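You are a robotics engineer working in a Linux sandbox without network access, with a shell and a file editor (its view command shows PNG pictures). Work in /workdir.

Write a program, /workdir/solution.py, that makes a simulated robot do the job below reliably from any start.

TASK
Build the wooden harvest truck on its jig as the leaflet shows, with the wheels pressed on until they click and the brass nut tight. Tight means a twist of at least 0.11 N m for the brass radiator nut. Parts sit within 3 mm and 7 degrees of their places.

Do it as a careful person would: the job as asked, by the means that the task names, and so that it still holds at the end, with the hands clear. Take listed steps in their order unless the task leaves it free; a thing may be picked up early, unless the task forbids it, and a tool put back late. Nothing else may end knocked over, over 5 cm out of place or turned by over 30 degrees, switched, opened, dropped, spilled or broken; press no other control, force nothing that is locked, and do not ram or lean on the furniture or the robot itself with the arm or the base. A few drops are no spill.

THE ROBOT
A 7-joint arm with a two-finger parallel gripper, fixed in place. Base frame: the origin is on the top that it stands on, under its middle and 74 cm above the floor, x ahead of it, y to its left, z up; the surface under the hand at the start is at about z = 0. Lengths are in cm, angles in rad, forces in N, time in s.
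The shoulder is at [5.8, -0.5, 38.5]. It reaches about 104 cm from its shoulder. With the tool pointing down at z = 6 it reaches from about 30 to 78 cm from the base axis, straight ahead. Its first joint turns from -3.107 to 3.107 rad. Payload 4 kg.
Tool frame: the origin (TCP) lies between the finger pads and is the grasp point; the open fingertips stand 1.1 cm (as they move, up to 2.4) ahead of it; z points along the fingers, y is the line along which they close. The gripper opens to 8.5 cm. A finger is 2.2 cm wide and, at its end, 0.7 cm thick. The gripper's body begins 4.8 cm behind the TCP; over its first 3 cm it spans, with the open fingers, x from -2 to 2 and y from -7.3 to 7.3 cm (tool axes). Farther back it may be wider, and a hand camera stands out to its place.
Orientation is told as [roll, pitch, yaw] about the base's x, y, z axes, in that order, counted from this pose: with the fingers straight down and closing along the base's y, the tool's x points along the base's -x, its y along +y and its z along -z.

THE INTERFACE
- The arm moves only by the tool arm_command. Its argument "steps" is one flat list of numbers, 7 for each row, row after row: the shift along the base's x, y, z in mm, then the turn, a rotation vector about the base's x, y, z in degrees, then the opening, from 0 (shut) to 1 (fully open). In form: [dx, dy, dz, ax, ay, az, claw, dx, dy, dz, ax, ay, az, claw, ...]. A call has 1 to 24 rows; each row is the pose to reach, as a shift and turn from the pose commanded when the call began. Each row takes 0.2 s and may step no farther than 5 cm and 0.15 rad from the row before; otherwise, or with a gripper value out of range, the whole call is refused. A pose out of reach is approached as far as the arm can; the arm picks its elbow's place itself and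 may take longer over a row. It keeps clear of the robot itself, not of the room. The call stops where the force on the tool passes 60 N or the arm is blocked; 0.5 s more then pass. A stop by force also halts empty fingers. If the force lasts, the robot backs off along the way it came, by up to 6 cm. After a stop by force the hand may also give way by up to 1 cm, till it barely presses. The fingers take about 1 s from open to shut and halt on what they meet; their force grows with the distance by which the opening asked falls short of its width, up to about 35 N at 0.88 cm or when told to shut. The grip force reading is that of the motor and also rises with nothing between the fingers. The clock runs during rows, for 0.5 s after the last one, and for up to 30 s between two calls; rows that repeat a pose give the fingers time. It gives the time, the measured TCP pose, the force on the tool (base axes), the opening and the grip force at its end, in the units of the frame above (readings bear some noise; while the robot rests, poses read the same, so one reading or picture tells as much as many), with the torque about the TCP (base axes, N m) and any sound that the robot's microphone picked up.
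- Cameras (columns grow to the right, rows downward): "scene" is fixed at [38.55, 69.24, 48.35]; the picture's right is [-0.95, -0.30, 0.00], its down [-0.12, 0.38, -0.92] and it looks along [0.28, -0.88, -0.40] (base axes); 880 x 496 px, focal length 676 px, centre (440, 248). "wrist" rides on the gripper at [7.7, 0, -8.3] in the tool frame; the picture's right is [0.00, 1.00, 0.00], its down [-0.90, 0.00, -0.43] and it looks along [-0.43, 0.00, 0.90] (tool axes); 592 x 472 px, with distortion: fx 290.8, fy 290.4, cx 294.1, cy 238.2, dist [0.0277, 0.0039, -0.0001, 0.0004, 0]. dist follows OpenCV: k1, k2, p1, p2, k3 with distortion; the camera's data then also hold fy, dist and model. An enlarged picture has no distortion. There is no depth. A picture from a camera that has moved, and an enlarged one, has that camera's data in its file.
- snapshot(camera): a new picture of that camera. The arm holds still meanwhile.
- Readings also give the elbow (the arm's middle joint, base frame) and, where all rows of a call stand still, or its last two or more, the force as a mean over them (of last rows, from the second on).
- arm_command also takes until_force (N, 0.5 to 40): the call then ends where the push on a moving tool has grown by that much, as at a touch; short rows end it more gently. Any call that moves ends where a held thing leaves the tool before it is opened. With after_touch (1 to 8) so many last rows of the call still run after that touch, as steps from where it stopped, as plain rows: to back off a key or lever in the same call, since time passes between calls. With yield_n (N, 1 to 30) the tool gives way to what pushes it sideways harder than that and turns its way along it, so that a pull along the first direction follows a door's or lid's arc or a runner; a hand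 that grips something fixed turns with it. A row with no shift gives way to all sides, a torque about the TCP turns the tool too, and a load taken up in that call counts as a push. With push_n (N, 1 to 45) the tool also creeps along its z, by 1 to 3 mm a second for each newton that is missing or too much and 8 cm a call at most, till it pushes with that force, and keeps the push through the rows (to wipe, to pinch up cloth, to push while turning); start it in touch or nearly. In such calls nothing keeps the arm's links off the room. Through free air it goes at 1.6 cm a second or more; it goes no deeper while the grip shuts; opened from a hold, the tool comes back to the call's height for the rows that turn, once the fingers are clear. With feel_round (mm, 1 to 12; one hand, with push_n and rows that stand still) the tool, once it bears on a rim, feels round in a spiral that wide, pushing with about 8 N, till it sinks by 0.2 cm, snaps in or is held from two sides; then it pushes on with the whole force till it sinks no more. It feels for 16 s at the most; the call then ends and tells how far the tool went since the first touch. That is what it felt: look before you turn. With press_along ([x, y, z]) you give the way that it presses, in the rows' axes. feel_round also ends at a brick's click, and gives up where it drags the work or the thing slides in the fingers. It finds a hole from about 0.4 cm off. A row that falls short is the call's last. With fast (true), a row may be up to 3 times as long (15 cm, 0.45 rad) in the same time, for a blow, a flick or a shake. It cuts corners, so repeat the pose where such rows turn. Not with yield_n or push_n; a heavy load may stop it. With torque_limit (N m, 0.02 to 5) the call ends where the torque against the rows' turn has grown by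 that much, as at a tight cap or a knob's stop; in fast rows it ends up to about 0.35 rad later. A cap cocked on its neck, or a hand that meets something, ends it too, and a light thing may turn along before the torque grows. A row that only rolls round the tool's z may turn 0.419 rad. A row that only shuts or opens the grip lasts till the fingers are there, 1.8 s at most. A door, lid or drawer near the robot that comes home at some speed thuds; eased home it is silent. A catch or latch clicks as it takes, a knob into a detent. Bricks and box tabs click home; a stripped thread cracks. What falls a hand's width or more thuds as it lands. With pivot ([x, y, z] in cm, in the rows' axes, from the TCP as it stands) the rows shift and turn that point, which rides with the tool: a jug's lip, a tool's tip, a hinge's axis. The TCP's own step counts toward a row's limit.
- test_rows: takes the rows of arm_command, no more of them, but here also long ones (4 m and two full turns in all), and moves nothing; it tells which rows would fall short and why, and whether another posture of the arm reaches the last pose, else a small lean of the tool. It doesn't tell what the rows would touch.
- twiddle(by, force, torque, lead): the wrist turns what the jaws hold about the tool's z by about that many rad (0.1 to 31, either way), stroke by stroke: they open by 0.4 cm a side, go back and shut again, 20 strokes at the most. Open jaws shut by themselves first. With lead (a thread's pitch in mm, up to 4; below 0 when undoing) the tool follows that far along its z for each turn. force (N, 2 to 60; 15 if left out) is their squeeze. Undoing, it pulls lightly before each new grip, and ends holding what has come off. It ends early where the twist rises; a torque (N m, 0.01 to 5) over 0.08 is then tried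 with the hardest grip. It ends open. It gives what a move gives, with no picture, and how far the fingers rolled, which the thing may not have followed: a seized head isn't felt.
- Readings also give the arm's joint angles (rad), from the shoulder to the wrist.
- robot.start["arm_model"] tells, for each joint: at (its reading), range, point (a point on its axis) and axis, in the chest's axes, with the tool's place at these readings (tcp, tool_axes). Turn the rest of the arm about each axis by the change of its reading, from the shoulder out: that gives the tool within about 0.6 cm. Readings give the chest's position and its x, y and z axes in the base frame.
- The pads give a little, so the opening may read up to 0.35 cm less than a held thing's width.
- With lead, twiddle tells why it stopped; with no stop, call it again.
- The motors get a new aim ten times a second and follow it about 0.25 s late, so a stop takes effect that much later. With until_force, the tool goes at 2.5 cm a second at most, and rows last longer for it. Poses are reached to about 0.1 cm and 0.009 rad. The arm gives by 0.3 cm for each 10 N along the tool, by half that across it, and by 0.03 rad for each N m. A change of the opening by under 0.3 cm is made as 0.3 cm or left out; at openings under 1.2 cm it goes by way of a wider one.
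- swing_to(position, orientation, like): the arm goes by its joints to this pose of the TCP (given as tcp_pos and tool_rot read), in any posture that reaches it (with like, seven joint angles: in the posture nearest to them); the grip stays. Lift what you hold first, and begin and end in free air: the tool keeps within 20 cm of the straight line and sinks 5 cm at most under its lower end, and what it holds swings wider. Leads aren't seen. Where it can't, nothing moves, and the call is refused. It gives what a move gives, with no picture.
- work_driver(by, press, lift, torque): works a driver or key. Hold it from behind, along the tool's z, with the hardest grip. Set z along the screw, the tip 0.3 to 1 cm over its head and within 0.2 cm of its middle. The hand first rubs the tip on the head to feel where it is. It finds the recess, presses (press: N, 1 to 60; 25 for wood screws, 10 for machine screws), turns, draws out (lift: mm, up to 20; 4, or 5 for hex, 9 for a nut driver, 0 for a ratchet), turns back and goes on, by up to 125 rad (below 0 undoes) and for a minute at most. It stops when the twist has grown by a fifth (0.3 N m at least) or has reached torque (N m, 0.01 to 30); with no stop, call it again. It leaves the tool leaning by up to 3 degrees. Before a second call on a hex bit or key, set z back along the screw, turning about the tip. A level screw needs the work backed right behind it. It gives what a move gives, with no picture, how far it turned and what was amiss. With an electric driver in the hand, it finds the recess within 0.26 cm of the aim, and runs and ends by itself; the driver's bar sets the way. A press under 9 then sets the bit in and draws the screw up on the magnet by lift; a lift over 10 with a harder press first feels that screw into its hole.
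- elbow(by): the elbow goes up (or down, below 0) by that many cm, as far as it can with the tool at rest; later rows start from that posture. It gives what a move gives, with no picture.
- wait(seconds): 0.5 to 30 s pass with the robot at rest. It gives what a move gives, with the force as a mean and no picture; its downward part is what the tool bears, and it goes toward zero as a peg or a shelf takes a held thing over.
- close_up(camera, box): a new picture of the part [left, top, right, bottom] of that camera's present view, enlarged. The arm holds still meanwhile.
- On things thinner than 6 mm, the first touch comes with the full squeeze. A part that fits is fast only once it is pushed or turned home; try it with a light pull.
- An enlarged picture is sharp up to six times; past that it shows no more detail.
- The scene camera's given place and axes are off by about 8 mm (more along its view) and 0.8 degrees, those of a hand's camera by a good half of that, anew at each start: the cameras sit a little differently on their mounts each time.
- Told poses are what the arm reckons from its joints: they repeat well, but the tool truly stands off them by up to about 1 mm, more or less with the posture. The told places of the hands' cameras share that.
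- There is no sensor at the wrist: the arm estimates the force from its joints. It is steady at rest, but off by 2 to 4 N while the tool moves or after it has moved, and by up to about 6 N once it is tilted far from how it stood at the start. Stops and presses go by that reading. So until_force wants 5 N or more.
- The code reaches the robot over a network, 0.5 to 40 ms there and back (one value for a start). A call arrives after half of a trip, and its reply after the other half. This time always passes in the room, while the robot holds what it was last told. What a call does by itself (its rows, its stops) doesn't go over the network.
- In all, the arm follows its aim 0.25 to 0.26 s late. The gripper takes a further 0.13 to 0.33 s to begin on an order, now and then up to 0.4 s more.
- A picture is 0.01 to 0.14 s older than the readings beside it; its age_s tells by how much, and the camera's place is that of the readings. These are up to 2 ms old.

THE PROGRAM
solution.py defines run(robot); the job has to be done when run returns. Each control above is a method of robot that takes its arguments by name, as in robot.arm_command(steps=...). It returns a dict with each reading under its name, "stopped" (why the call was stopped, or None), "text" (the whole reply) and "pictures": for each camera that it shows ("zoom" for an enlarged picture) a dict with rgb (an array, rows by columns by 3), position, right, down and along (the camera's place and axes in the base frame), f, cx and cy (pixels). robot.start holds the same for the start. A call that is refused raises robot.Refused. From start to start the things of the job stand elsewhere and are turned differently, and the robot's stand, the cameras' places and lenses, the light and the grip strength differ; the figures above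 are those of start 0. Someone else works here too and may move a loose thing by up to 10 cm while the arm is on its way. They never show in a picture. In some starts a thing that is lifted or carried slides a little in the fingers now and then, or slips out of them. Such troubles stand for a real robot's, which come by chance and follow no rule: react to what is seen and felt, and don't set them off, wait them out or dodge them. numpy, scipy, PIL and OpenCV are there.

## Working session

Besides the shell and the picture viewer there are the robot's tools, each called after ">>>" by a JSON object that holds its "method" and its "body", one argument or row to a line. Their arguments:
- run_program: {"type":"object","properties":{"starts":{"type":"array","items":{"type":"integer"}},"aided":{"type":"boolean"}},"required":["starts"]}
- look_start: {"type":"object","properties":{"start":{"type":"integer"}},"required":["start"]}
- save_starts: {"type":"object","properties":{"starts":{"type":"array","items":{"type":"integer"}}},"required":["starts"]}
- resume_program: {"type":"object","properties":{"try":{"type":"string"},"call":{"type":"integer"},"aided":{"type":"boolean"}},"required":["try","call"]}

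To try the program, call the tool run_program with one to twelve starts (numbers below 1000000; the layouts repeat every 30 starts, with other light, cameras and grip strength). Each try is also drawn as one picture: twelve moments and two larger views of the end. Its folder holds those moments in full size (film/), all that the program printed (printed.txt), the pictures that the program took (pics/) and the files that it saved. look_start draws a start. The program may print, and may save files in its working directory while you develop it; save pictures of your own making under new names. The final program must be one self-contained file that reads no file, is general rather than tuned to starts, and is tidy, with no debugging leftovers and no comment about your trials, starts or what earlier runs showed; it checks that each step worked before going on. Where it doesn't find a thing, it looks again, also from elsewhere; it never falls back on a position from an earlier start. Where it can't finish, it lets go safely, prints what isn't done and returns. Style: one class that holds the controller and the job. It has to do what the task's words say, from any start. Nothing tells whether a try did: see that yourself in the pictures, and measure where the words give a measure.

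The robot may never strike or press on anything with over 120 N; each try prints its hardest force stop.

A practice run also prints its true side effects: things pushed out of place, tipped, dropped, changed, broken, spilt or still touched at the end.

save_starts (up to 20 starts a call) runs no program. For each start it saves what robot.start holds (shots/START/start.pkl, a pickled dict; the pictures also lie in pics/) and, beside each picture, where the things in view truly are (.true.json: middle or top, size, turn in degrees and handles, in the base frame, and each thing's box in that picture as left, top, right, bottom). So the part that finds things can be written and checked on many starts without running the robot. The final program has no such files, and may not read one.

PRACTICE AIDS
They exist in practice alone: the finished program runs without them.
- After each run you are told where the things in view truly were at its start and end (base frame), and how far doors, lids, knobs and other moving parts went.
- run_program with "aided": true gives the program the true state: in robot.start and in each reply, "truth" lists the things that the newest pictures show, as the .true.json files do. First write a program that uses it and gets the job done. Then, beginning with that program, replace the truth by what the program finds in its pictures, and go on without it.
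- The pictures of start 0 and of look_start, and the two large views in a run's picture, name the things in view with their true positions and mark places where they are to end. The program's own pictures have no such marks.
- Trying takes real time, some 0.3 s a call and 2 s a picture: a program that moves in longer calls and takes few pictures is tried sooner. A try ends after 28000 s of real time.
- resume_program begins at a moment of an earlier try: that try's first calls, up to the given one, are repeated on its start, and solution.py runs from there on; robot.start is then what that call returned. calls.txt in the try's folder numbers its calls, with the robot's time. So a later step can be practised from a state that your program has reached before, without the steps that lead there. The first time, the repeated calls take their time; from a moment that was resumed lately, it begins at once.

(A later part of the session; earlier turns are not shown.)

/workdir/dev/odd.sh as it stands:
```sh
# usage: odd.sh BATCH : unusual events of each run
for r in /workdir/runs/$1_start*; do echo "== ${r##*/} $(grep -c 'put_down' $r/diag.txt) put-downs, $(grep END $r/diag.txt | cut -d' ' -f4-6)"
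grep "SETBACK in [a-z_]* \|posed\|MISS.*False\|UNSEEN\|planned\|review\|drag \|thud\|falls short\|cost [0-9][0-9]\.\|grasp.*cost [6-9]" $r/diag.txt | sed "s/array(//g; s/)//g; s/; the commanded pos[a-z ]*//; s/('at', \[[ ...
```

>>> {"method": "run_program", "body": {
  "starts": [36,41,42,46,48,49,60,61,62,63,64,68],
  "aided": true
}}

```text
start 36: the program ran to its end; ended at 964 s after 456 calls; force stops 0; side effects: none; picture: runs/040_start36/film.png
truly, at the start (base frame, cm): teal truck hood middle [31.8, 13.6, 1.7], turned -156.0 degrees; teal truck cab middle [18.0, -5.7, 3.3], turned 49.0 degrees; slatted truck side middle [64.6, 23.7, 2.7], turned 67.0 degrees; slatted truck side middle [61.1, 25.2, 2.7], turned 67.0 degrees; cream truck tailgate middle [68.1, 22.2, 2.6], turned 157.0 degrees; silver truck grille middle [71.6, 20.7, 2.9], turned 157.0 degrees; little hay bale middle [38.4, 20.7, 0.8], turned -77.0 degrees; orange wooden pumpkin middle [43.7, 32.3, 2.0], turned 177.0 degrees; white wooden pumpkin middle [84.6, 35.3, 2.0], turned 176.0 degrees; wooden truck wheel middle [37.2, -7.1, 3.3], turned 37.0 degrees; wooden truck wheel middle [34.7, -4.0, 3.3], turned 37.0 degrees; wooden truck wheel middle [32.3, -0.8, 3.3], turned 37.0 degrees; wooden truck wheel middle [29.9, 2.4, 3.3], turned 37.0 degrees; brass radiator nut middle [53.4, 4.2, 0.9], turned -28.0 degrees; wooden truck chassis middle [45.9, 13.4, 5.6], turned 45.0 degrees; wheel holder middle [33.4, -2.4, 0.7], turned 37.0 degrees
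truly, at the end (base frame, cm): teal truck hood middle [40.8, 8.4, 5.9], turned 44.0 degrees; teal truck cab middle [45.2, 12.7, 7.5], turned 44.0 degrees; slatted truck side middle [48.8, 19.6, 5.1], turned -136.0 degrees; slatted truck side middle [52.2, 16.0, 5.1], turned -136.0 degrees; cream truck tailgate middle [53.9, 21.1, 5.0], turned 44.0 degrees; silver truck grille middle [38.1, 5.8, 5.3], turned 44.0 degrees; little hay bale middle [50.5, 17.8, 5.0], turned -135.0 degrees; orange wooden pumpkin middle [49.1, 16.4, 7.8], turned -80.0 degrees; white wooden pumpkin middle [51.9, 19.2, 7.8], turned -140.0 degrees; wooden truck wheel middle [37.8, 11.3, 3.5], turned 44.0 degrees; wooden truck wheel middle [48.0, 21.1, 3.5], turned -136.0 degrees; wooden truck wheel middle [43.5, 5.3, 3.5], turned 44.0 degrees; wooden truck wheel middle [53.7, 15.2, 3.5], turned -136.0 degrees; brass radiator nut middle [39.9, 7.6, 8.4], turned -171.0 degrees; wooden truck chassis middle [45.9, 13.4, 5.6], turned 44.0 degrees; rail holder middle [66.4, 22.9, 0.9], turned 67.0 degrees
wheel: the hood is not where it was
The truck is built.

start 41: the program ran to its end; ended at 880 s after 441 calls; force stops 0; side effects: none; picture: runs/040_start41/film.png
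truly, at the start (base frame, cm): teal truck hood middle [27.0, -39.8, 1.7], turned 51.0 degrees; teal truck cab middle [10.4, -32.5, 3.3], turned -31.0 degrees; slatted truck side middle [73.7, -32.8, 2.7], turned -8.0 degrees; slatted truck side middle [74.2, -29.0, 2.7], turned -8.0 degrees; cream truck tailgate middle [73.1, -36.5, 2.6], turned 82.0 degrees; silver truck grille middle [72.5, -40.3, 2.9], turned 82.0 degrees; little hay bale middle [39.8, -39.2, 0.8], turned -116.0 degrees; orange wooden pumpkin middle [35.1, -15.5, 2.0], turned -41.0 degrees; white wooden pumpkin middle [93.4, -13.5, 2.0], turned 175.0 degrees; wooden truck wheel middle [24.7, -28.2, 3.3], turned 7.0 degrees; wooden truck wheel middle [24.3, -24.2, 3.3], turned 7.0 degrees; wooden truck wheel middle [23.8, -20.2, 3.3], turned 7.0 degrees; wooden truck wheel middle [23.3, -16.3, 3.3], turned 7.0 degrees; brass radiator nut middle [58.7, -44.7, 0.9], turned 164.0 degrees; wooden truck chassis middle [46.9, -28.0, 5.6], turned 0.0 degrees; wheel holder middle [23.9, -22.2, 0.7], turned 7.0 degrees
truly, at the end (base frame, cm): teal truck hood middle [39.8, -27.8, 5.9], turned -1.0 degrees; teal truck cab middle [46.0, -28.0, 7.5], turned -1.0 degrees; slatted truck side middle [53.3, -30.6, 5.1], turned -1.0 degrees; slatted truck side middle [53.3, -25.7, 5.1], turned -1.0 degrees; cream truck tailgate middle [58.1, -28.2, 5.0], turned -1.0 degrees; silver truck grille middle [36.0, -27.8, 5.3], turned -1.0 degrees; little hay bale middle [53.3, -28.1, 5.0], turned 179.0 degrees; orange wooden pumpkin middle [51.3, -28.1, 7.8], turned -89.0 degrees; white wooden pumpkin middle [55.3, -28.1, 7.8], turned -170.0 degrees; wooden truck wheel middle [39.7, -23.7, 3.5], turned 179.0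 degrees; wooden truck wheel middle [53.9, -24.0, 3.5], turned 179.0 degrees; wooden truck wheel middle [39.5, -32.0, 3.5], turned -1.0 degrees; wooden truck wheel middle [53.7, -32.3, 3.5], turned -1.0 degrees; brass radiator nut middle [38.6, -27.9, 8.4], turned -148.0 degrees; wooden truck chassis middle [46.9, -28.0, 5.6], turned -1.0 degrees; rail holder middle [73.4, -34.7, 0.9], turned -8.0 degrees
The truck is built.

start 42: the program ran to its end; ended at 1013 s after 485 calls; force stops 0; side effects: none; picture: runs/040_start42/film.png
truly, at the start (base frame, cm): teal truck hood middle [39.7, -6.6, 1.7], turned -51.0 degrees; teal truck cab middle [27.7, -3.8, 3.3], turned 12.0 degrees; slatted truck side middle [72.6, 38.7, 2.7], turned 43.0 degrees; slatted truck side middle [70.0, 41.5, 2.7], turned 43.0 degrees; cream truck tailgate middle [75.2, 35.9, 2.6], turned 133.0 degrees; silver truck grille middle [77.7, 33.1, 2.9], turned 133.0 degrees; little hay bale middle [49.7, 28.5, 0.8], turned -65.0 degrees; orange wooden pumpkin middle [81.7, 53.0, 2.0], turned 121.0 degrees; white wooden pumpkin middle [54.2, 44.6, 2.0], turned -163.0 degrees; wooden truck wheel middle [37.8, 4.0, 3.3], turned 47.0 degrees; wooden truck wheel middle [34.9, 6.7, 3.3], turned 47.0 degrees; wooden truck wheel middle [32.0, 9.5, 3.3], turned 47.0 degrees; wooden truck wheel middle [29.1, 12.2, 3.3], turned 47.0 degrees; brass radiator nut middle [42.0, 23.1, 0.9], turned -145.0 degrees; wooden truck chassis middle [53.0, 20.4, 5.6], turned 45.0 degrees; wheel holder middle [33.3, 8.0, 0.7], turned 47.0 degrees
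truly, at the end (base frame, cm): teal truck hood middle [47.8, 15.5, 5.9], turned 44.0 degrees; teal truck cab middle [52.4, 19.8, 7.5], turned 44.0 degrees; slatted truck side middle [59.3, 23.1, 5.1], turned 44.0 degrees; slatted truck side middle [55.9, 26.7, 5.1], turned 44.0 degrees; cream truck tailgate middle [61.0, 28.2, 5.0], turned -136.0 degrees; silver truck grille middle [45.1, 12.9, 5.3], turned 44.0 degrees; little hay bale middle [57.6, 24.9, 5.0], turned 44.0 degrees; orange wooden pumpkin middle [56.2, 23.5, 7.8], turned 163.0 degrees; white wooden pumpkin middle [59.0, 26.3, 7.8], turned -92.0 degrees; wooden truck wheel middle [44.9, 18.3, 3.5], turned -136.0 degrees; wooden truck wheel middle [55.1, 28.2, 3.5], turned -136.0 degrees; wooden truck wheel middle [50.6, 12.4, 3.5], turned 44.0 degrees; wooden truck wheel middle [60.8, 22.3, 3.5], turned 44.0 degrees; brass radiator nut middle [47.0, 14.7, 8.4], turned -151.0 degrees; wooden truck chassis middle [53.0, 20.4, 5.6], turned 44.0 degrees; rail holder middle [73.8, 37.3, 0.9], turned 42.0 degrees
nut: the nut is not where it was
The truck is built.

start 46: the program ran to its end; ended at 1025 s after 496 calls; force stops 0; side effects: none; picture: runs/040_start46/film.png
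truly, at the start (base frame, cm): teal truck hood middle [69.5, -45.2, 1.7], turned 93.0 degrees; teal truck cab middle [76.3, -35.7, 3.3], turned 138.0 degrees; slatted truck side middle [40.1, 13.5, 2.7], turned 132.0 degrees; slatted truck side middle [37.3, 10.9, 2.7], turned 132.0 degrees; cream truck tailgate middle [42.9, 16.0, 2.6], turned -138.0 degrees; silver truck grille middle [45.8, 18.6, 2.9], turned -138.0 degrees; little hay bale middle [58.8, -27.9, 0.8], turned 42.0 degrees; orange wooden pumpkin middle [30.1, 19.2, 2.0], turned -85.0 degrees; white wooden pumpkin middle [46.9, -16.2, 2.0], turned 151.0 degrees; wooden truck wheel middle [78.8, -17.8, 3.3], turned 133.0 degrees; wooden truck wheel middle [75.8, -20.5, 3.3], turned 133.0 degrees; wooden truck wheel middle [72.9, -23.3, 3.3], turned 133.0 degrees; wooden truck wheel middle [70.0, -26.0, 3.3], turned 133.0 degrees; brass radiator nut middle [77.8, -28.3, 0.9], turned -47.0 degrees; rail holder middle [41.5, 14.8, 0.9], turned 132.0 degrees; wooden truck chassis middle [57.3, -10.7, 5.6], turned 135.0 degrees
truly, at the end (base frame, cm): teal truck hood middle [62.3, -15.7, 5.9], turned 134.0 degrees; teal truck cab middle [58.0, -11.3, 7.5], turned 134.0 degrees; slatted truck side middle [51.1, -7.7, 5.1], turned 134.0 degrees; slatted truck side middle [54.6, -4.3, 5.1], turned 134.0 degrees; cream truck tailgate middle [49.6, -2.6, 5.0], turned -46.0 degrees; silver truck grille middle [64.9, -18.5, 5.3], turned 134.0 degrees; little hay bale middle [52.8, -6.1, 5.0], turned 134.0 degrees; orange wooden pumpkin middle [54.3, -7.5, 7.8], turned -9.0 degrees; white wooden pumpkin middle [51.5, -4.7, 7.8], turned -169.0 degrees; wooden truck wheel middle [55.5, -2.8, 3.5], turned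 -46.0 degrees; wooden truck wheel middle [65.4, -13.0, 3.5], turned 134.0 degrees; wooden truck wheel middle [49.6, -8.6, 3.5], turned 134.0 degrees; wooden truck wheel middle [59.4, -18.8, 3.5], turned 134.0 degrees; brass radiator nut middle [63.1, -16.6, 8.4], turned -170.0 degrees; wooden truck chassis middle [57.3, -10.7, 5.6], turned 134.0 degrees; rail holder middle [41.5, 14.8, 0.9], turned 132.0 degrees
wheel: the held thing left the tool; the commanded pose is now the measured one
nut: the held thing left the tool; the commanded pose is now the measured one
The truck is built.

start 48: the program ran to its end; ended at 988 s after 458 calls; force stops 0; side effects: none; picture: runs/040_start48/film.png
truly, at the start (base frame, cm): teal truck hood middle [91.6, 9.5, 1.7], turned 77.0 degrees; teal truck cab middle [85.8, 28.5, 3.3], turned 154.0 degrees; slatted truck side middle [28.2, 23.9, 2.7], turned 176.0 degrees; slatted truck side middle [27.9, 20.1, 2.7], turned 176.0 degrees; cream truck tailgate middle [28.4, 27.7, 2.6], turned -94.0 degrees; silver truck grille middle [28.6, 31.5, 2.9], turned -94.0 degrees; little hay bale middle [46.3, 6.9, 0.8], turned 42.0 degrees; orange wooden pumpkin middle [56.9, 4.3, 2.0], turned -175.0 degrees; white wooden pumpkin middle [19.4, 1.8, 2.0], turned 14.0 degrees; wooden truck wheel middle [75.9, 13.8, 3.3], turned -156.0 degrees; wooden truck wheel middle [77.5, 10.2, 3.3], turned -156.0 degrees; wooden truck wheel middle [79.1, 6.5, 3.3], turned -156.0 degrees; wooden truck wheel middle [80.7, 2.8, 3.3], turned -156.0 degrees; brass radiator nut middle [48.2, 29.9, 0.9], turned -138.0 degrees; truck leaflet middle [48.4, -11.8, 13.3], turned -179.0 degrees; wooden truck chassis middle [53.1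, 18.0, 5.6], turned 180.0 degrees
truly, at the end (base frame, cm): teal truck hood middle [60.1, 17.9, 5.9], turned 180.0 degrees; teal truck cab middle [53.9, 18.0, 7.5], turned 180.0 degrees; slatted truck side middle [46.6, 15.6, 5.1], turned -1.0 degrees; slatted truck side middle [46.7, 20.5, 5.1], turned 179.0 degrees; cream truck tailgate middle [42.0, 18.1, 5.0], turned -1.0 degrees; silver truck grille middle [64.0, 17.9, 5.3], turned 179.0 degrees; little hay bale middle [46.7, 18.1, 5.0], turned -1.0 degrees; orange wooden pumpkin middle [48.7, 18.0, 7.8], turned -72.0 degrees; white wooden pumpkin middle [44.7, 18.1, 7.8], turned 161.0 degrees; wooden truck wheel middle [46.1, 14.0, 3.5], turned -1.0 degrees; wooden truck wheel middle [60.4, 22.0, 3.5], turned -1.0 degrees; wooden truck wheel middle [46.2, 22.2, 3.5], turned -1.0 degrees; brass radiator nut middle [61.4, 17.9, 8.4], turned 63.0 degrees; wooden truck chassis middle [53.1, 18.0, 5.6], turned 179.0 degrees; rail holder middle [28.3, 25.8, 0.9], turned 176.0 degrees; truck leaflet middle [48.4, -11.8, 13.3], turned -179.0 degrees
The truck is built.

start 49: the program ran to its end; ended at 840 s after 419 calls; force stops 0; side effects: none; picture: runs/040_start49/film.png
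truly, at the start (base frame, cm): teal truck hood middle [44.6, 4.8, 1.7], turned -68.0 degrees; teal truck cab middle [37.6, -5.2, 3.3], turned 39.0 degrees; slatted truck side middle [62.1, 45.1, 2.7], turned 38.0 degrees; slatted truck side middle [59.8, 48.1, 2.7], turned 38.0 degrees; cream truck tailgate middle [64.5, 42.1, 2.6], turned 128.0 degrees; silver truck grille middle [66.8, 39.1, 2.9], turned 128.0 degrees; little hay bale middle [63.0, 18.5, 0.8], turned 85.0 degrees; orange wooden pumpkin middle [45.2, 35.0, 2.0], turned 12.0 degrees; white wooden pumpkin middle [69.4, 53.8, 2.0], turned 109.0 degrees; wooden truck wheel middle [28.3, 7.7, 3.3], turned 23.0 degrees; wooden truck wheel middle [26.7, 11.3, 3.3], turned 23.0 degrees; wooden truck wheel middle [25.2, 15.0, 3.3], turned 23.0 degrees; wooden truck wheel middle [23.7, 18.7, 3.3], turned 23.0 degrees; brass radiator nut middle [72.4, 27.7, 0.9], turned 160.0 degrees; wooden truck chassis middle [49.4, 24.0, 5.6], turned 45.0 degrees; wheel holder middle [25.8, 13.1, 0.7], turned 23.0 degrees
truly, at the end (base frame, cm): teal truck hood middle [44.3, 19.0, 5.9], turned 44.0 degrees; teal truck cab middle [48.8, 23.3, 7.5], turned 44.0 degrees; slatted truck side middle [52.3, 30.2, 5.1], turned 44.0 degrees; slatted truck side middle [55.7, 26.6, 5.1], turned 44.0 degrees; cream truck tailgate middle [57.5, 31.7, 5.0], turned 43.0 degrees; silver truck grille middle [41.6, 16.4, 5.3], turned 44.0 degrees; little hay bale middle [54.1, 28.4, 5.0], turned 44.0 degrees; orange wooden pumpkin middle [52.6, 27.0, 7.8], turned -77.0 degrees; white wooden pumpkin middle [55.4, 29.8, 7.8], turned 137.0 degrees; wooden truck wheel middle [57.3, 25.8, 3.5], turned 44.0 degrees; wooden truck wheel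 middle [47.0, 15.9, 3.5], turned 44.0 degrees; wooden truck wheel middle [51.5, 31.7, 3.5], turned -136.0 degrees; wooden truck wheel middle [41.3, 21.9, 3.5], turned 44.0 degrees; brass radiator nut middle [43.4, 18.2, 8.5], turned 48.0 degrees; wooden truck chassis middle [49.4, 24.0, 5.6], turned 44.0 degrees; rail holder middle [63.3, 43.7, 0.9], turned 39.0 degrees
The truck is built.

start 60: the program ran to its end; ended at 978 s after 481 calls; force stops 0; side effects: none; picture: runs/040_start60/film.png
truly, at the start (base frame, cm): teal truck hood middle [74.6, -35.9, 1.7], turned -54.0 degrees; teal truck cab middle [92.5, -26.4, 3.3], turned 152.0 degrees; slatted truck side middle [44.6, 9.5, 2.7], turned 132.0 degrees; slatted truck side middle [41.8, 7.0, 2.7], turned 132.0 degrees; cream truck tailgate middle [47.4, 12.1, 2.6], turned -138.0 degrees; silver truck grille middle [50.2, 14.6, 2.9], turned -138.0 degrees; little hay bale middle [84.6, -18.0, 0.8], turned -61.0 degrees; orange wooden pumpkin middle [60.6, 0.7, 2.0], turned 62.0 degrees; white wooden pumpkin middle [26.8, 4.2, 2.0], turned 65.0 degrees; wooden truck wheel middle [73.5, -21.8, 3.3], turned 136.0 degrees; wooden truck wheel middle [70.8, -24.7, 3.3], turned 136.0 degrees; wooden truck wheel middle [68.0, -27.6, 3.3], turned 136.0 degrees; wooden truck wheel middle [65.2, -30.5, 3.3], turned 136.0 degrees; brass radiator nut middle [49.6, -21.5, 0.9], turned -34.0 degrees; truck leaflet middle [39.4, -38.8, 13.3], turned 152.0 degrees
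truly, at the end (base frame, cm): teal truck hood middle [62.5, -15.7, 5.9], turned 137.0 degrees; teal truck cab middle [58.0, -11.4, 7.5], turned 137.0 degrees; slatted truck side middle [51.1, -8.0, 5.1], turned 136.0 degrees; slatted truck side middle [54.5, -4.5, 5.1], turned 136.0 degrees; cream truck tailgate middle [49.4, -2.9, 5.0], turned 135.0 degrees; little hay bale middle [52.8, -6.2, 5.0], turned 136.0 degrees; orange wooden pumpkin middle [54.2, -7.6, 7.8], turned -87.0 degrees; white wooden pumpkin middle [51.3, -4.8, 7.8], turned 38.0 degrees; wooden truck wheel middle [55.3, -2.9, 3.5], turned -44.0 degrees; wooden truck wheel middle [49.5, -8.8, 3.5], turned 136.0 degrees; wooden truck wheel middle [65.5, -12.8, 3.5], turned -44.0 degrees; wooden truck wheel middle [59.7, -18.7, 3.5], turned 136.0 degrees; brass radiator nut middle [63.3, -16.5, 8.4], turned -43.0 degrees; wooden truck chassis middle [57.4, -10.7, 5.6], turned 136.0 degrees; rail holder middle [46.0, 10.8, 0.9], turned 132.0 degrees; wheel holder middle [69.4, -26.2, 0.7], turned 136.0 degrees
orange pumpkin: the orange pumpkin does not go in
The truck is built.

start 61: the program ran to its end; ended at 864 s after 418 calls; force stops 0; side effects: none; picture: runs/040_start61/film.png
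truly, at the start (base frame, cm): teal truck hood middle [76.8, -34.9, 1.7], turned -42.0 degrees; teal truck cab middle [72.8, -23.2, 3.3], turned 113.0 degrees; slatted truck side middle [38.0, 15.8, 2.7], turned 137.0 degrees; slatted truck side middle [35.4, 13.1, 2.7], turned 137.0 degrees; cream truck tailgate middle [40.6, 18.6, 2.6], turned -133.0 degrees; silver truck grille middle [43.2, 21.4, 2.9], turned -133.0 degrees; little hay bale middle [64.6, -0.1, 0.8], turned 24.0 degrees; orange wooden pumpkin middle [33.5, 28.4, 2.0], turned 70.0 degrees; white wooden pumpkin middle [54.2, 9.6, 2.0], turned 127.0 degrees; wooden truck wheel middle [71.7, -9.1, 3.3], turned 141.0 degrees; wooden truck wheel middle [69.2, -12.3, 3.3], turned 141.0 degrees; wooden truck wheel middle [66.7, -15.4, 3.3], turned 141.0 degrees; wooden truck wheel middle [64.2, -18.5, 3.3], turned 141.0 degrees; brass radiator nut middle [45.4, -9.9, 0.9], turned -65.0 degrees; truck leaflet middle [31.8, -29.5, 13.3], turned 126.0 degrees; wooden truck chassis middle [50.3, -3.6, 5.6], turned 135.0 degrees
truly, at the end (base frame, cm): teal truck hood middle [55.2, -8.7, 5.9], turned 133.0 degrees; teal truck cab middle [50.9, -4.2, 7.5], turned 134.0 degrees; slatted truck side middle [44.1, -0.7, 5.1], turned 134.0 degrees; slatted truck side middle [47.6, 2.7, 5.1], turned 134.0 degrees; cream truck tailgate middle [42.6, 4.5, 5.0], turned -46.0 degrees; silver truck grille middle [57.9, -11.4, 5.3], turned 133.0 degrees; little hay bale middle [45.8, 1.1, 5.0], turned -46.0 degrees; orange wooden pumpkin middle [47.2, -0.4, 7.8], turned -82.0 degrees; white wooden pumpkin middle [44.4, 2.4, 7.8], turned 33.0 degrees; wooden truck wheel middle [52.4, -11.7, 3.5], turned 134.0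 degrees; wooden truck wheel middle [42.5, -1.5, 3.5], turned -46.0 degrees; wooden truck wheel middle [58.3, -6.0, 3.5], turned 134.0 degrees; wooden truck wheel middle [48.5, 4.2, 3.5], turned -46.0 degrees; brass radiator nut middle [56.0, -9.6, 8.4], turned -88.0 degrees; wooden truck chassis middle [50.3, -3.6, 5.6], turned 134.0 degrees; rail holder middle [39.3, 17.2, 0.9], turned 137.0 degrees
The truck is built.

start 62: the program ran to its end; ended at 1114 s after 520 calls; force stops 0; side effects: none; picture: runs/040_start62/film.png
truly, at the start (base frame, cm): teal truck hood middle [95.1, -18.7, 1.7], turned -28.0 degrees; teal truck cab middle [78.8, -4.6, 3.3], turned 154.0 degrees; slatted truck side middle [24.8, -19.4, 2.7], turned -153.0 degrees; slatted truck side middle [26.5, -22.8, 2.7], turned -153.0 degrees; cream truck tailgate middle [23.1, -16.0, 2.6], turned -63.0 degrees; silver truck grille middle [21.4, -12.6, 2.9], turned -63.0 degrees; little hay bale middle [51.4, -23.7, 0.8], turned -175.0 degrees; orange wooden pumpkin middle [55.6, -1.4, 2.0], turned -61.0 degrees; white wooden pumpkin middle [17.9, -3.2, 2.0], turned 72.0 degrees; wooden truck wheel middle [69.5, -15.6, 3.3], turned -153.0 degrees; wooden truck wheel middle [71.3, -19.2, 3.3], turned -153.0 degrees; wooden truck wheel middle [73.1, -22.7, 3.3], turned -153.0 degrees; wooden truck wheel middle [74.9, -26.3, 3.3], turned -153.0 degrees; brass radiator nut middle [85.4, 3.3, 0.9], turned 47.0 degrees; wooden truck chassis middle [53.1, -12.0, 5.6], turned 180.0 degrees; wheel holder middle [72.3, -20.9, 0.7], turned -153.0 degrees
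truly, at the end (base frame, cm): teal truck hood middle [60.2, -12.1, 5.9], turned 179.0 degrees; teal truck cab middle [53.9, -12.0, 7.5], turned 179.0 degrees; slatted truck side middle [46.8, -9.4, 5.1], turned 179.0 degrees; slatted truck side middle [46.6, -14.3, 5.1], turned -1.0 degrees; cream truck tailgate middle [41.9, -11.8, 5.0], turned 179.0 degrees; silver truck grille middle [64.0, -12.2, 5.3], turned 179.0 degrees; little hay bale middle [46.7, -11.9, 5.0], turned 180.0 degrees; orange wooden pumpkin middle [48.7, -11.9, 7.8], turned -2.0 degrees; white wooden pumpkin middle [44.7, -11.8, 7.8], turned -50.0 degrees; wooden truck wheel middle [60.3, -16.3, 3.5], turned -1.0 degrees; wooden truck wheel middle [46.1, -16.0, 3.5], turned -1.0 degrees; wooden truck wheel middle [60.5, -8.0, 3.5], turned 179.0 degrees; wooden truck wheel middle [46.3, -7.8, 3.5], turned -1.0 degrees; brass radiator nut middle [61.4, -12.2, 8.5], turned 70.0 degrees; wooden truck chassis middle [53.1, -12.0, 5.6], turned 179.0 degrees; rail holder middle [24.0, -17.7, 0.9], turned -153.0 degrees
hood: the held thing left the tool; the commanded pose is now the measured one
orange pumpkin: the orange pumpkin is not where it was
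The truck is built.

start 63: the program ran to its end; ended at 1011 s after 515 calls; force stops 1, the hardest at 60 N; side effects: none; picture: runs/040_start63/film.png
truly, at the start (base frame, cm): teal truck hood middle [52.4, 58.8, 1.7], turned 30.0 degrees; teal truck cab middle [74.4, 47.1, 3.3], turned -123.0 degrees; slatted truck side middle [36.8, 4.1, 2.7], turned -107.0 degrees; slatted truck side middle [40.4, 3.0, 2.7], turned -107.0 degrees; cream truck tailgate middle [33.2, 5.2, 2.6], turned -17.0 degrees; silver truck grille middle [29.5, 6.4, 2.9], turned -17.0 degrees; little hay bale middle [38.5, 34.7, 0.8], turned 142.0 degrees; orange wooden pumpkin middle [22.4, 22.5, 2.0], turned 75.0 degrees; white wooden pumpkin middle [18.0, -2.5, 2.0], turned -5.0 degrees; wooden truck wheel middle [52.0, 45.5, 3.3], turned -108.0 degrees; wooden truck wheel middle [55.8, 44.2, 3.3], turned -108.0 degrees; wooden truck wheel middle [59.6, 43.0, 3.3], turned -108.0 degrees; wooden truck wheel middle [63.4, 41.8, 3.3], turned -108.0 degrees; brass radiator nut middle [31.1, 26.3, 0.9], turned 113.0 degrees; truck leaflet middle [74.3, 16.5, 13.3], turned -150.0 degrees; wooden truck chassis middle [46.0, 29.1, 5.6], turned -135.0 degrees
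truly, at the end (base frame, cm): teal truck hood middle [51.0, 34.1, 5.9], turned -135.0 degrees; teal truck cab middle [46.6, 29.7, 7.5], turned -135.0 degrees; slatted truck side middle [39.7, 26.3, 5.1], turned 45.0 degrees; slatted truck side middle [43.1, 22.8, 5.1], turned 45.0 degrees; cream truck tailgate middle [38.0, 21.3, 5.0], turned -136.0 degrees; silver truck grille middle [53.7, 36.7, 5.3], turned -135.0 degrees; little hay bale middle [41.4, 24.6, 5.0], turned -136.0 degrees; orange wooden pumpkin middle [42.8, 26.0, 7.8], turned -108.0 degrees; white wooden pumpkin middle [40.0, 23.2, 7.8], turned -79.0 degrees; wooden truck wheel middle [48.3, 37.1, 3.5], turned 45.0 degrees; wooden truck wheel middle [54.1, 31.2, 3.5], turned -135.0 degrees; wooden truck wheel middle [44.0, 21.3, 3.5], turned -135.0 degrees; wooden truck wheel middle [38.2, 27.2, 3.5], turned -135.0 degrees; brass radiator nut middle [51.9, 34.9, 8.5], turned 106.0 degrees; wooden truck chassis middle [46.0, 29.1, 5.6], turned -135.0 degrees; rail holder middle [35.0, 4.7, 0.9], turned -107.0 degrees
wheel: the part in the hand could not be lined up
wheel: the part in the hand could not be lined up
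wheel: the part in the hand could not be lined up
wheel: the part in the hand could not be lined up
The truck is built.

start 64: the program ran to its end; ended at 914 s after 457 calls; force stops 0; side effects: none; picture: runs/040_start64/film.png
truly, at the start (base frame, cm): teal truck hood middle [83.0, -26.1, 1.7], turned 11.0 degrees; teal truck cab middle [91.4, -6.2, 3.3], turned 167.0 degrees; slatted truck side middle [31.5, -13.0, 2.7], turned -171.0 degrees; slatted truck side middle [32.1, -16.7, 2.7], turned -171.0 degrees; cream truck tailgate middle [30.9, -9.2, 2.6], turned -81.0 degrees; silver truck grille middle [30.3, -5.5, 2.9], turned -81.0 degrees; little hay bale middle [51.4, -25.3, 0.8], turned -65.0 degrees; orange wooden pumpkin middle [19.8, -11.4, 2.0], turned 46.0 degrees; white wooden pumpkin middle [7.1, -17.5, 2.0], turned -62.0 degrees; wooden truck wheel middle [75.9, 4.3, 3.3], turned -169.0 degrees; wooden truck wheel middle [76.6, 0.4, 3.3], turned -169.0 degrees; wooden truck wheel middle [77.4, -3.6, 3.3], turned -169.0 degrees; wooden truck wheel middle [78.1, -7.5, 3.3], turned -169.0 degrees; brass radiator nut middle [85.1, 3.0, 0.9], turned 146.0 degrees; wooden truck chassis middle [53.1, -12.0, 5.6], turned 180.0 degrees; rail holder middle [31.2, -11.1, 0.9], turned -171.0 degrees
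truly, at the end (base frame, cm): teal truck hood middle [60.2, -12.1, 5.9], turned 179.0 degrees; teal truck cab middle [54.0, -12.0, 7.5], turned 180.0 degrees; slatted truck side middle [46.7, -9.5, 5.1], turned -1.0 degrees; slatted truck side middle [46.7, -14.4, 5.1], turned 0.0 degrees; cream truck tailgate middle [42.0, -11.9, 5.0], turned 180.0 degrees; silver truck grille middle [64.0, -12.2, 5.3], turned 180.0 degrees; little hay bale middle [46.7, -11.9, 5.0], turned 179.0 degrees; orange wooden pumpkin middle [48.7, -11.9, 7.8], turned -73.0 degrees; white wooden pumpkin middle [44.7, -11.8, 7.8], turned 60.0 degrees; wooden truck wheel middle [60.3, -16.3, 3.5], turned 179.0 degrees; wooden truck wheel middle [46.1, -16.0, 3.5], turned 179.0 degrees; wooden truck wheel middle [60.5, -8.0, 3.5], turned 179.0 degrees; wooden truck wheel middle [46.3, -7.8, 3.5], turned 179.0 degrees; brass radiator nut middle [61.4, -12.1, 8.4], turned -147.0 degrees; wooden truck chassis middle [53.1, -12.0, 5.6], turned 179.0 degrees; rail holder middle [31.2, -11.2, 0.9], turned -171.0 degrees
The truck is built.

start 68: the program ran to its end; ended at 1168 s after 526 calls; force stops 0; side effects: none; picture: runs/040_start68/film.png
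truly, at the start (base frame, cm): teal truck hood middle [48.8, 29.5, 1.7], turned -124.0 degrees; teal truck cab middle [35.8, 14.7, 3.3], turned 78.0 degrees; slatted truck side middle [40.5, 74.4, 2.7], turned 123.0 degrees; slatted truck side middle [37.3, 72.3, 2.7], turned 123.0 degrees; cream truck tailgate middle [43.7, 76.4, 2.6], turned -147.0 degrees; silver truck grille middle [46.9, 78.5, 2.9], turned -147.0 degrees; little hay bale middle [43.3, 57.1, 0.8], turned 76.0 degrees; orange wooden pumpkin middle [24.9, 42.7, 2.0], turned 35.0 degrees; white wooden pumpkin middle [20.9, 59.2, 2.0], turned -73.0 degrees; wooden truck wheel middle [39.7, 34.8, 3.3], turned 117.0 degrees; wooden truck wheel middle [36.2, 33.0, 3.3], turned 117.0 degrees; wooden truck wheel middle [32.6, 31.2, 3.3], turned 117.0 degrees; wooden truck wheel middle [29.1, 29.3, 3.3], turned 117.0 degrees; brass radiator nut middle [19.1, 53.1, 0.9], turned 13.0 degrees
truly, at the end (base frame, cm): teal truck hood middle [33.1, 44.8, 5.9], turned 91.0 degrees; teal truck cab middle [33.0, 51.0, 7.5], turned 91.0 degrees; slatted truck side middle [35.3, 58.3, 5.1], turned 91.0 degrees; slatted truck side middle [30.5, 58.2, 5.1], turned 90.0 degrees; cream truck tailgate middle [32.8, 63.0, 5.0], turned -89.0 degrees; silver truck grille middle [33.2, 41.0, 5.3], turned 91.0 degrees; little hay bale middle [32.9, 58.3, 5.0], turned 91.0 degrees; orange wooden pumpkin middle [33.0, 56.3, 7.8], turned 177.0 degrees; white wooden pumpkin middle [32.9, 60.3, 7.8], turned -70.0 degrees; wooden truck wheel middle [29.0, 44.5, 3.5], turned 91.0 degrees; wooden truck wheel middle [28.8, 58.7, 3.5], turned 91.0 degrees; wooden truck wheel middle [37.3, 44.7, 3.5], turned 91.0 degrees;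 wooden truck wheel middle [37.0, 58.9, 3.5], turned 91.0 degrees; brass radiator nut middle [33.2, 43.6, 8.4], turned -87.0 degrees; wooden truck chassis middle [33.0, 51.9, 5.6], turned 91.0 degrees; rail holder middle [42.1, 75.4, 0.9], turned 123.0 degrees
cab: stopped in row 1: the held thing left the tool; the commanded pose is now the measured one
tailgate: the arm falls short
The truck is built.
```

```bash
cd /workdir && bash dev/odd.sh 040 140 16
```

```text
== 040_start36 0 put-downs, real 1042 s
[44 97] planned wheel True 16s
[48 110] SETBACK in grasp the hood is not where it was at [32.88, 14.03, 9.66] op 5.93
[63 151] posed 25 4 views hood 'on truck', [-17.1 , 12.65, -2.49], '+z0' q 1.00 14s
[442 906] MISS white pumpkin [0.06 0.06 0.28] False
[455 935] posed 150 4 views white pumpkin 'on truck', [ 8.38, -0.02, 3.14], '+z0' q 0.99 29s
== 040_start41 1 put-downs, real 935 s
== 040_start42 2 put-downs, real 1089 s
[266 450] SETBACK in grasp the nut is not where it was at [42.01, 23.14, 5.09] op 3.16
[282 490] posed 89 4 views nut 'on truck', [ 0.16, 10.31, -3.38], '+z1' q 0.97 17s
== 040_start46 1 put-downs, real 1069 s
[46 82] planned wheel True 13s
[147 240] SETBACK in insert the held thing left the tool[58.42, -1.69, 9.04] op 2.89
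[162 277] posed 51 4 views wheel 'on truck', [ 0.3 , -8.28, -3.37], '-y0' q 1.00 21s
[162 277] grasp wheel cost 7.6 w 5.0 tilt 45 from -y0 to FIT
[298 507] swing_to [60.45 -7.09 16.18] F [0.3 2.3 1.8] op 0.0 heard: thud / stopped: the held thing left the tool| 
[298 507] SETBACK in insert the held thing left the tool[60.45, -7.09, 16.18] op 0.0
[313 536] posed 97 4 views nut 'on truck', [ -4.93, -10.41, -3.29], '+z0' q 0.89 15s
== 040_start48 2 put-downs, real 998 s
== 040_start49 0 put-downs, real 883 s
[43 80] planned wheel True 11s
== 040_start60 1 put-downs, real 1229 s
[37 68] planned wheel True 14s
[420 879] SETBACK in insert the orange pumpkin does not go in at [54.07, -7.81, 9.4] op 3.47
== 040_start61 0 put-downs, real 895 s
[44 94] planned wheel True 14s
== 040_start62 4 put-downs, real 1110 s
[223 385] SETBACK in put_down the held thing left the tool[87.65, -7.44, 9.14] op 1.65
[238 423] posed 76 4 views hood 'on truck', [-37.86, -2.77, -2.54], '+z1' q 1.00 16s
[438 941] SETBACK in grasp the orange pumpkin is not where it was at [55.49, -1.43, 10.03] op 4.69
[453 969] posed 142 4 views orange pumpkin False q 0.00 2s
[468 1004] posed 147 4 views orange pumpkin 'on truck', [-12.15, -11.66, -2.69], '+z0' q 0.98 18s
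== 040_start63 1 put-downs, real 1074 s
[44 87] planned wheel True 11s
[133 218] inspect 44 wheel [0. 0. 0.] [0. 0. 0.] UNSEEN
[133 218] SETBACK in insert the part in the hand could not be lined up at [46.51, 38.75, 3.85] op 4.92
[138 227] inspect 45 wheel [0. 0. 0.] [0. 0. 0.] UNSEEN
[138 227] SETBACK in insert the part in the hand could not be lined up at [46.76, 38.96, 9.1] op 4.92
[143 234] inspect 46 wheel [0. 0. 0.] [0. 0. 0.] UNSEEN
[143 234] SETBACK in insert the part in the hand could not be lined up at [46.69, 38.83, 9.05] op 4.92
[148 241] inspect 47 wheel [0. 0. 0.] [0. 0. 0.] UNSEEN
[148 241] SETBACK in insert the part in the hand could not be lined up at [46.74, 38.97, 9.1] op 4.92
[153 254] inspect 48 wheel [0. 0. 0.] [0. 0. 0.] UNSEEN
[157 262] review 
== 040_start64 1 put-downs, real 990 s
[345 732] MISS side [0.02 0.07 0.33] False
[358 759] posed 113 4 views side 'on truck', [6.41, 2.46, 1.48], '+z0' q 0.87 18s
== 040_start68 4 put-downs, real 1299 s
[198 321] posed 59 4 views cab 'on truck', [-37.27, -3.28, -0.95], '+z1' q 0.93 27s
[223 375] planned grille True 50s
[223 375] grasp grille cost 7.2 w 5.6 tilt 45 from +z0 to -y0
[235 422] planned grille True 44s
[243 470] planned grille True 14s
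[243 470] grasp grille cost 7.8 w 3.2 tilt 45 from -y0 to -x0
[442 1026] inspect 132 side [0. 0. 0.] [0. 0. 0.] UNSEEN
[445 1031] grasp tailgate cost 6.1 w 5.6 tilt 30 from +z0 to FIT
[471 1087] SETBACK in insert the arm falls short at [32.24, 58.7, 12.99] op 6.16
```

```bash
cd /workdir && awk '/=====/{n++} n>=1 && n<=4' runs/040_start63/diag.txt | cut -c1-190 | grep -n "" | sed -n 1,150p | grep -v "fit .* chassis" | head -130
```

```text
1:[44 87] ===== wheel
2:[44 87]   planned wheel True 11s
3:[44 87] grasp wheel cost 1.0 w 5.0 tilt 0 from +z0 to FIT
4:[48 108]   fit 21 wheel [-0.28  0.46 -0.03] [ 0.   0.2 -0.6] q 1.00
5:[50 111]   fit 22 wheel [-0.01  0.   -0.01] [-0.   0.1 -0. ] q 0.99
6:[55 118]   inspect 23 wheel [ 0.   -0.04  0.  ] [-0.   0.1  0. ] 
7:[55 118] insert wheel up +z0 tilt 0
8:[59 122]   inspect 24 wheel [-0.  0.  0.] [ 0.  -0.1  0. ] 
10:[62 125]   inspect 26 wheel [-0. -0.  0.] [-0.  0.  0.] 
12:[64 126] press_wheel  home [54.06 31.33  3.55]
13:[65 130]     arm_command [54.44 30.95  3.89] F [ 1.6 -1.6 -0.4] op 4.96  | 
14:[66 130]     arm_command [54.45 30.94  3.89] F [ 1.5 -1.6 -0.4] op 4.96  | 
15:[67 131]     arm_command [54.38 30.99  3.88] F [ 1.  -1.3 -0.3] op 4.96  | 
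16:[68 132]     arm_command [54.38 30.99  3.88] F [ 0.9 -1.3 -0.2] op 4.96  | 
17:[69 132]     arm_command [54.37 31.05  3.86] F [ 1.7 -0.3 -0.8] op 4.96  | 
18:[70 133]     arm_command [54.34 31.08  3.87] F [ 1.9 -1.2 -0.6] op 4.96 heard: snap | 
20:[73 137]   fit 28 wheel [-0.05  0.01  0.08] [ 0.   0.9 -0.2] q 0.91
21:[73 137]   MISS wheel [0.01 0.09 0.09] True
22:[73 137] ===== wheel
23:[73 137] grasp wheel cost 1.0 w 5.0 tilt 0 from +z0 to FIT
24:[77 144]   fit 29 wheel [-0.28  0.51 -0.03] [ 0.   0.2 -0.6] q 1.00
25:[79 146]   fit 30 wheel [-0.01 -0.01 -0.03] [ 0.   0.1 -0. ] q 0.99
26:[84 153]   inspect 31 wheel [ 0.   -0.04 -0.  ] [-0.   0.3  0. ] 
27:[84 153] insert wheel up +z0 tilt 0
28:[88 159]   inspect 32 wheel [-0.  0. -0.] [0. 0. 0.] 
30:[91 162]   inspect 34 wheel [0. 0. 0.] [-0.  0. -0.] 
32:[93 163] press_wheel  home [44.05 21.3   3.53]
33:[94 166]     arm_command [44.51 20.91  3.86] F [ 0.1 -2.6  0. ] op 4.96  | 
34:[95 167]     arm_command [44.45 20.95  3.85] F [ 0.5 -2.4  1. ] op 4.96  | 
35:[96 168]     arm_command [44.45 20.95  3.85] F [ 0.5 -2.3  1. ] op 4.96  | 
36:[97 169]     arm_command [44.37 20.99  3.86] F [ 1.  -2.5  1.3] op 4.96  | 
37:[98 169]     arm_command [44.32 21.01  3.86] F [ 0.4 -4.   2.5] op 4.96  | 
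38:[99 170]     arm_command [44.31 21.03  3.87] F [ 0.4 -4.2  2.3] op 4.96  | 
39:[100 171]     arm_command [44.32 21.08  3.9 ] F [ 0.3 -4.5  2.3] op 4.96 heard: snap | 
41:[103 174]   fit 36 wheel [-0.05  0.01  0.1 ] [-0.   1.1 -0.2] q 0.85
42:[103 174]   MISS wheel [0.01 0.1  0.12] True
43:[103 174] ===== wheel
44:[103 174] grasp wheel cost 1.0 w 5.0 tilt 0 from +z0 to FIT
45:[108 182]   fit 37 wheel [-0.26  0.36 -0.02] [-0.   0.2 -0.4] q 1.00
46:[110 185]   fit 38 wheel [-0.01  0.   -0.01] [-0.   0.1 -0. ] q 1.00
47:[115 191]   inspect 39 wheel [-0.01 -0.04 -0.01] [-0.  -0.1  0. ] 
48:[115 191] insert wheel up +z0 tilt 0
49:[119 204]   inspect 40 wheel [-0.  0. -0.] [-0.  -0.   0.1] 
51:[122 207]   inspect 42 wheel [-0.  0.  0.] [ 0. -0. -0.] 
53:[124 208] press_wheel  home [48.32 37.28  3.51]
54:[125 212]     arm_command [47.88 37.66  3.85] F [-1.2  0.   2.2] op 4.96  | 
55:[126 212]     arm_command [47.92 37.63  3.85] F [-1.4  0.4  0.9] op 4.96  | 
56:[127 213]     arm_command [47.92 37.63  3.85] F [-1.5  0.3  1. ] op 4.96  | 
57:[128 214]     arm_command [47.97 37.6   3.85] F [-0.7  0.5  1.3] op 4.96  | 
58:[129 215]     arm_command [47.97 37.6   3.85] F [-0.4  0.6  1.1] op 4.96  | 
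59:[130 215]     arm_command [48.01 37.57  3.85] F [-0.9  0.7  2. ] op 4.96  | 
60:[131 216]     arm_command [47.82 37.54  3.88] F [ 3.2  4.4 -1.4] op 4.92 stopped in row 1: the force on the tool passed its limit at 60 N (the  | 
61:[133 218]   inspect 44 wheel [0. 0. 0.] [0. 0. 0.] UNSEEN
62:[133 218] SETBACK in insert the part in the hand could not be lined up at [46.51, 38.75, 3.85] op 4.92
63:[133 218] recover wheel
64:[135 223] insert wheel up +z0 tilt 20
65:[138 227]   inspect 45 wheel [0. 0. 0.] [0. 0. 0.] UNSEEN
66:[138 227] SETBACK in insert the part in the hand could not be lined up at [46.76, 38.96, 9.1] op 4.92
67:[138 227] recover wheel
68:[140 230] insert wheel up +z0 tilt 0
69:[143 234]   inspect 46 wheel [0. 0. 0.] [0. 0. 0.] UNSEEN
70:[143 234] SETBACK in insert the part in the hand could not be lined up at [46.69, 38.83, 9.05] op 4.92
71:[143 234] recover wheel
72:[145 237] insert wheel up +z0 tilt 20
73:[148 241]   inspect 47 wheel [0. 0. 0.] [0. 0. 0.] UNSEEN
74:[148 241] SETBACK in insert the part in the hand could not be lined up at [46.74, 38.97, 9.1] op 4.92
75:[148 241] recover wheel
76:[150 244] put_down wheel up +z20 tilt 0
77:[153 254]   inspect 48 wheel [0. 0. 0.] [0. 0. 0.] UNSEEN
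78:[157 262] review 
79:[161 268]   fit 49 wheel [0.04 0.02 0.01] [ 0.2  0.  -0.4] q 1.00
80:[164 271]   fit 50 wheel [-0.05 -0.01  0.  ] [ 0.2  0.  -0.5] q 1.00
81:[167 275]   fit 51 grille [-0.06 -0.07 -0.01] [-0. -0. -0.] q 0.96
82:[170 277]   fit 52 tailgate [-0.08 -0.05 -0.04] [-0.   0.   0.1] q 1.00
83:[173 279]   fit 53 side [-0.06 -0.04 -0.04] [-0.   0.   0.1] q 0.87
84:[176 281]   fit 54 side [-0.05 -0.07 -0.02] [-0.   0.   0.1] q 0.94
85:[179 288]   fit 55 cab [ 0.12 -0.13  0.05] [-0.1 -0.   0.1] q 1.00
86:[182 294]   fit 56 bale [ 0.01 -0.05  0.  ] [-0.  0.  0.] q 1.00
87:[185 297]   fit 57 orange pumpkin [-0.   -0.09 -0.  ] [-0. -0. -0.] q 0.87
88:[188 300]   fit 58 nut [-0.   -0.09 -0.  ] [-0.  0. -0.] q 1.00
89:[191 305]   fit 59 hood [-0.02 -0.01 -0.05] [ 0.  0. -0.] q 1.00
90:[195 312]   fit 60 white pumpkin [-0.05 -0.03 -0.05] [ 0. -0.  0.] q 0.90
91:[195 312] grasp wheel cost 0.9 w 5.0 tilt 0 from +z20 to FIT
92:[200 328]   fit 61 wheel [ 0.39  0.41 -0.01] [ 0.   0.2 -0. ] q 1.00
93:[202 331]   fit 62 wheel [ 0.   -0.03 -0.01] [0.  0.1 0. ] q 1.00
94:[207 337]   inspect 63 wheel [-0.01 -0.04 -0.  ] [ 0.   0.3 -0. ] 
95:[207 337] insert wheel up +z0 tilt 0
96:[210 342]   inspect 64 wheel [ 0.  0. -0.] [-0.   0.  -0.1] 
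98:[213 344]   inspect 66 wheel [ 0.   -0.   -0.01] [ 0.  -0.1  0.1] 
100:[215 345] press_wheel  home [48.17 37.24  3.49]
101:[216 349]     arm_command [47.78 37.69  3.85] F [-3.1  0.   1.7] op 4.88  | 
102:[217 350]     arm_command [47.83 37.62  3.85] F [-3.5  0.   0.8] op 4.88  | 
103:[218 351]     arm_command [47.83 37.62  3.85] F [-3.4 -0.1  1. ] op 4.88  | 
104:[219 351]     arm_command [47.93 37.54  3.86] F [-2.3 -0.3  1.5] op 4.88  | 
105:[220 352]     arm_command [47.93 37.54  3.86] F [-2.1 -0.3  1.5] op 4.88  | 
106:[221 353]     arm_command [47.97 37.51  3.86] F [-3.  -0.4  1.3] op 4.88  | 
107:[222 354]     arm_command [47.98 37.5   3.84] F [-3.7  0.2  1.3] op 4.88  | 
108:[223 354]     arm_command [48.   37.45  3.88] F [-4.1 -0.8  1.8] op 4.88 heard: snap | 
110:[226 358]   fit 68 wheel [0.01 0.   0.04] [-0.   0.7  0.1] q 0.99
111:[226 358]   MISS wheel [0.   0.04 0.05] True
112:[226 358] ===== wheel
113:[226 358] grasp wheel cost 1.0 w 5.0 tilt 0 from +z0 to FIT
114:[230 370]   fit 69 wheel [ 0.24 -0.52 -0.02] [-0.   0.2 -0. ] q 1.00
115:[232 373]   fit 70 wheel [ 0.02 -0.02 -0.02] [ 0.   0.1 -0. ] q 1.00
116:[237 379]   inspect 71 wheel [ 0.02 -0.04  0.01] [0.  0.1 0.1] 
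117:[237 379] insert wheel up +z0 tilt 0
118:[241 386]   inspect 72 wheel [-0.  0.  0.] [ 0. -0. -0.] 
120:[244 388]   inspect 74 wheel [ 0.  0. -0.] [-0.  -0.1 -0.1] 
122:[246 390] press_wheel  home [38.32 27.13  3.53]
123:[247 394]     arm_command [37.81 27.57  3.83] F [-1.1  0.5  1.2] op 4.96  | 
124:[248 394]     arm_command [37.84 27.5   3.82] F [0.  1.  0.7] op 4.96  | 
125:[249 395]     arm_command [37.91 27.49  3.89] F [-2.2  1.  -0.9] op 4.96  | 
126:[250 396]     arm_command [37.95 27.44  3.89] F [-3.8  1.2 -0.9] op 4.96 heard: snap | 
128:[253 399]   fit 76 wheel [-0.06 -0.01  0.1 ] [ 0.   1.2 -0. ] q 0.81
129:[253 399]   MISS wheel [0.01 0.11 0.12] True
```

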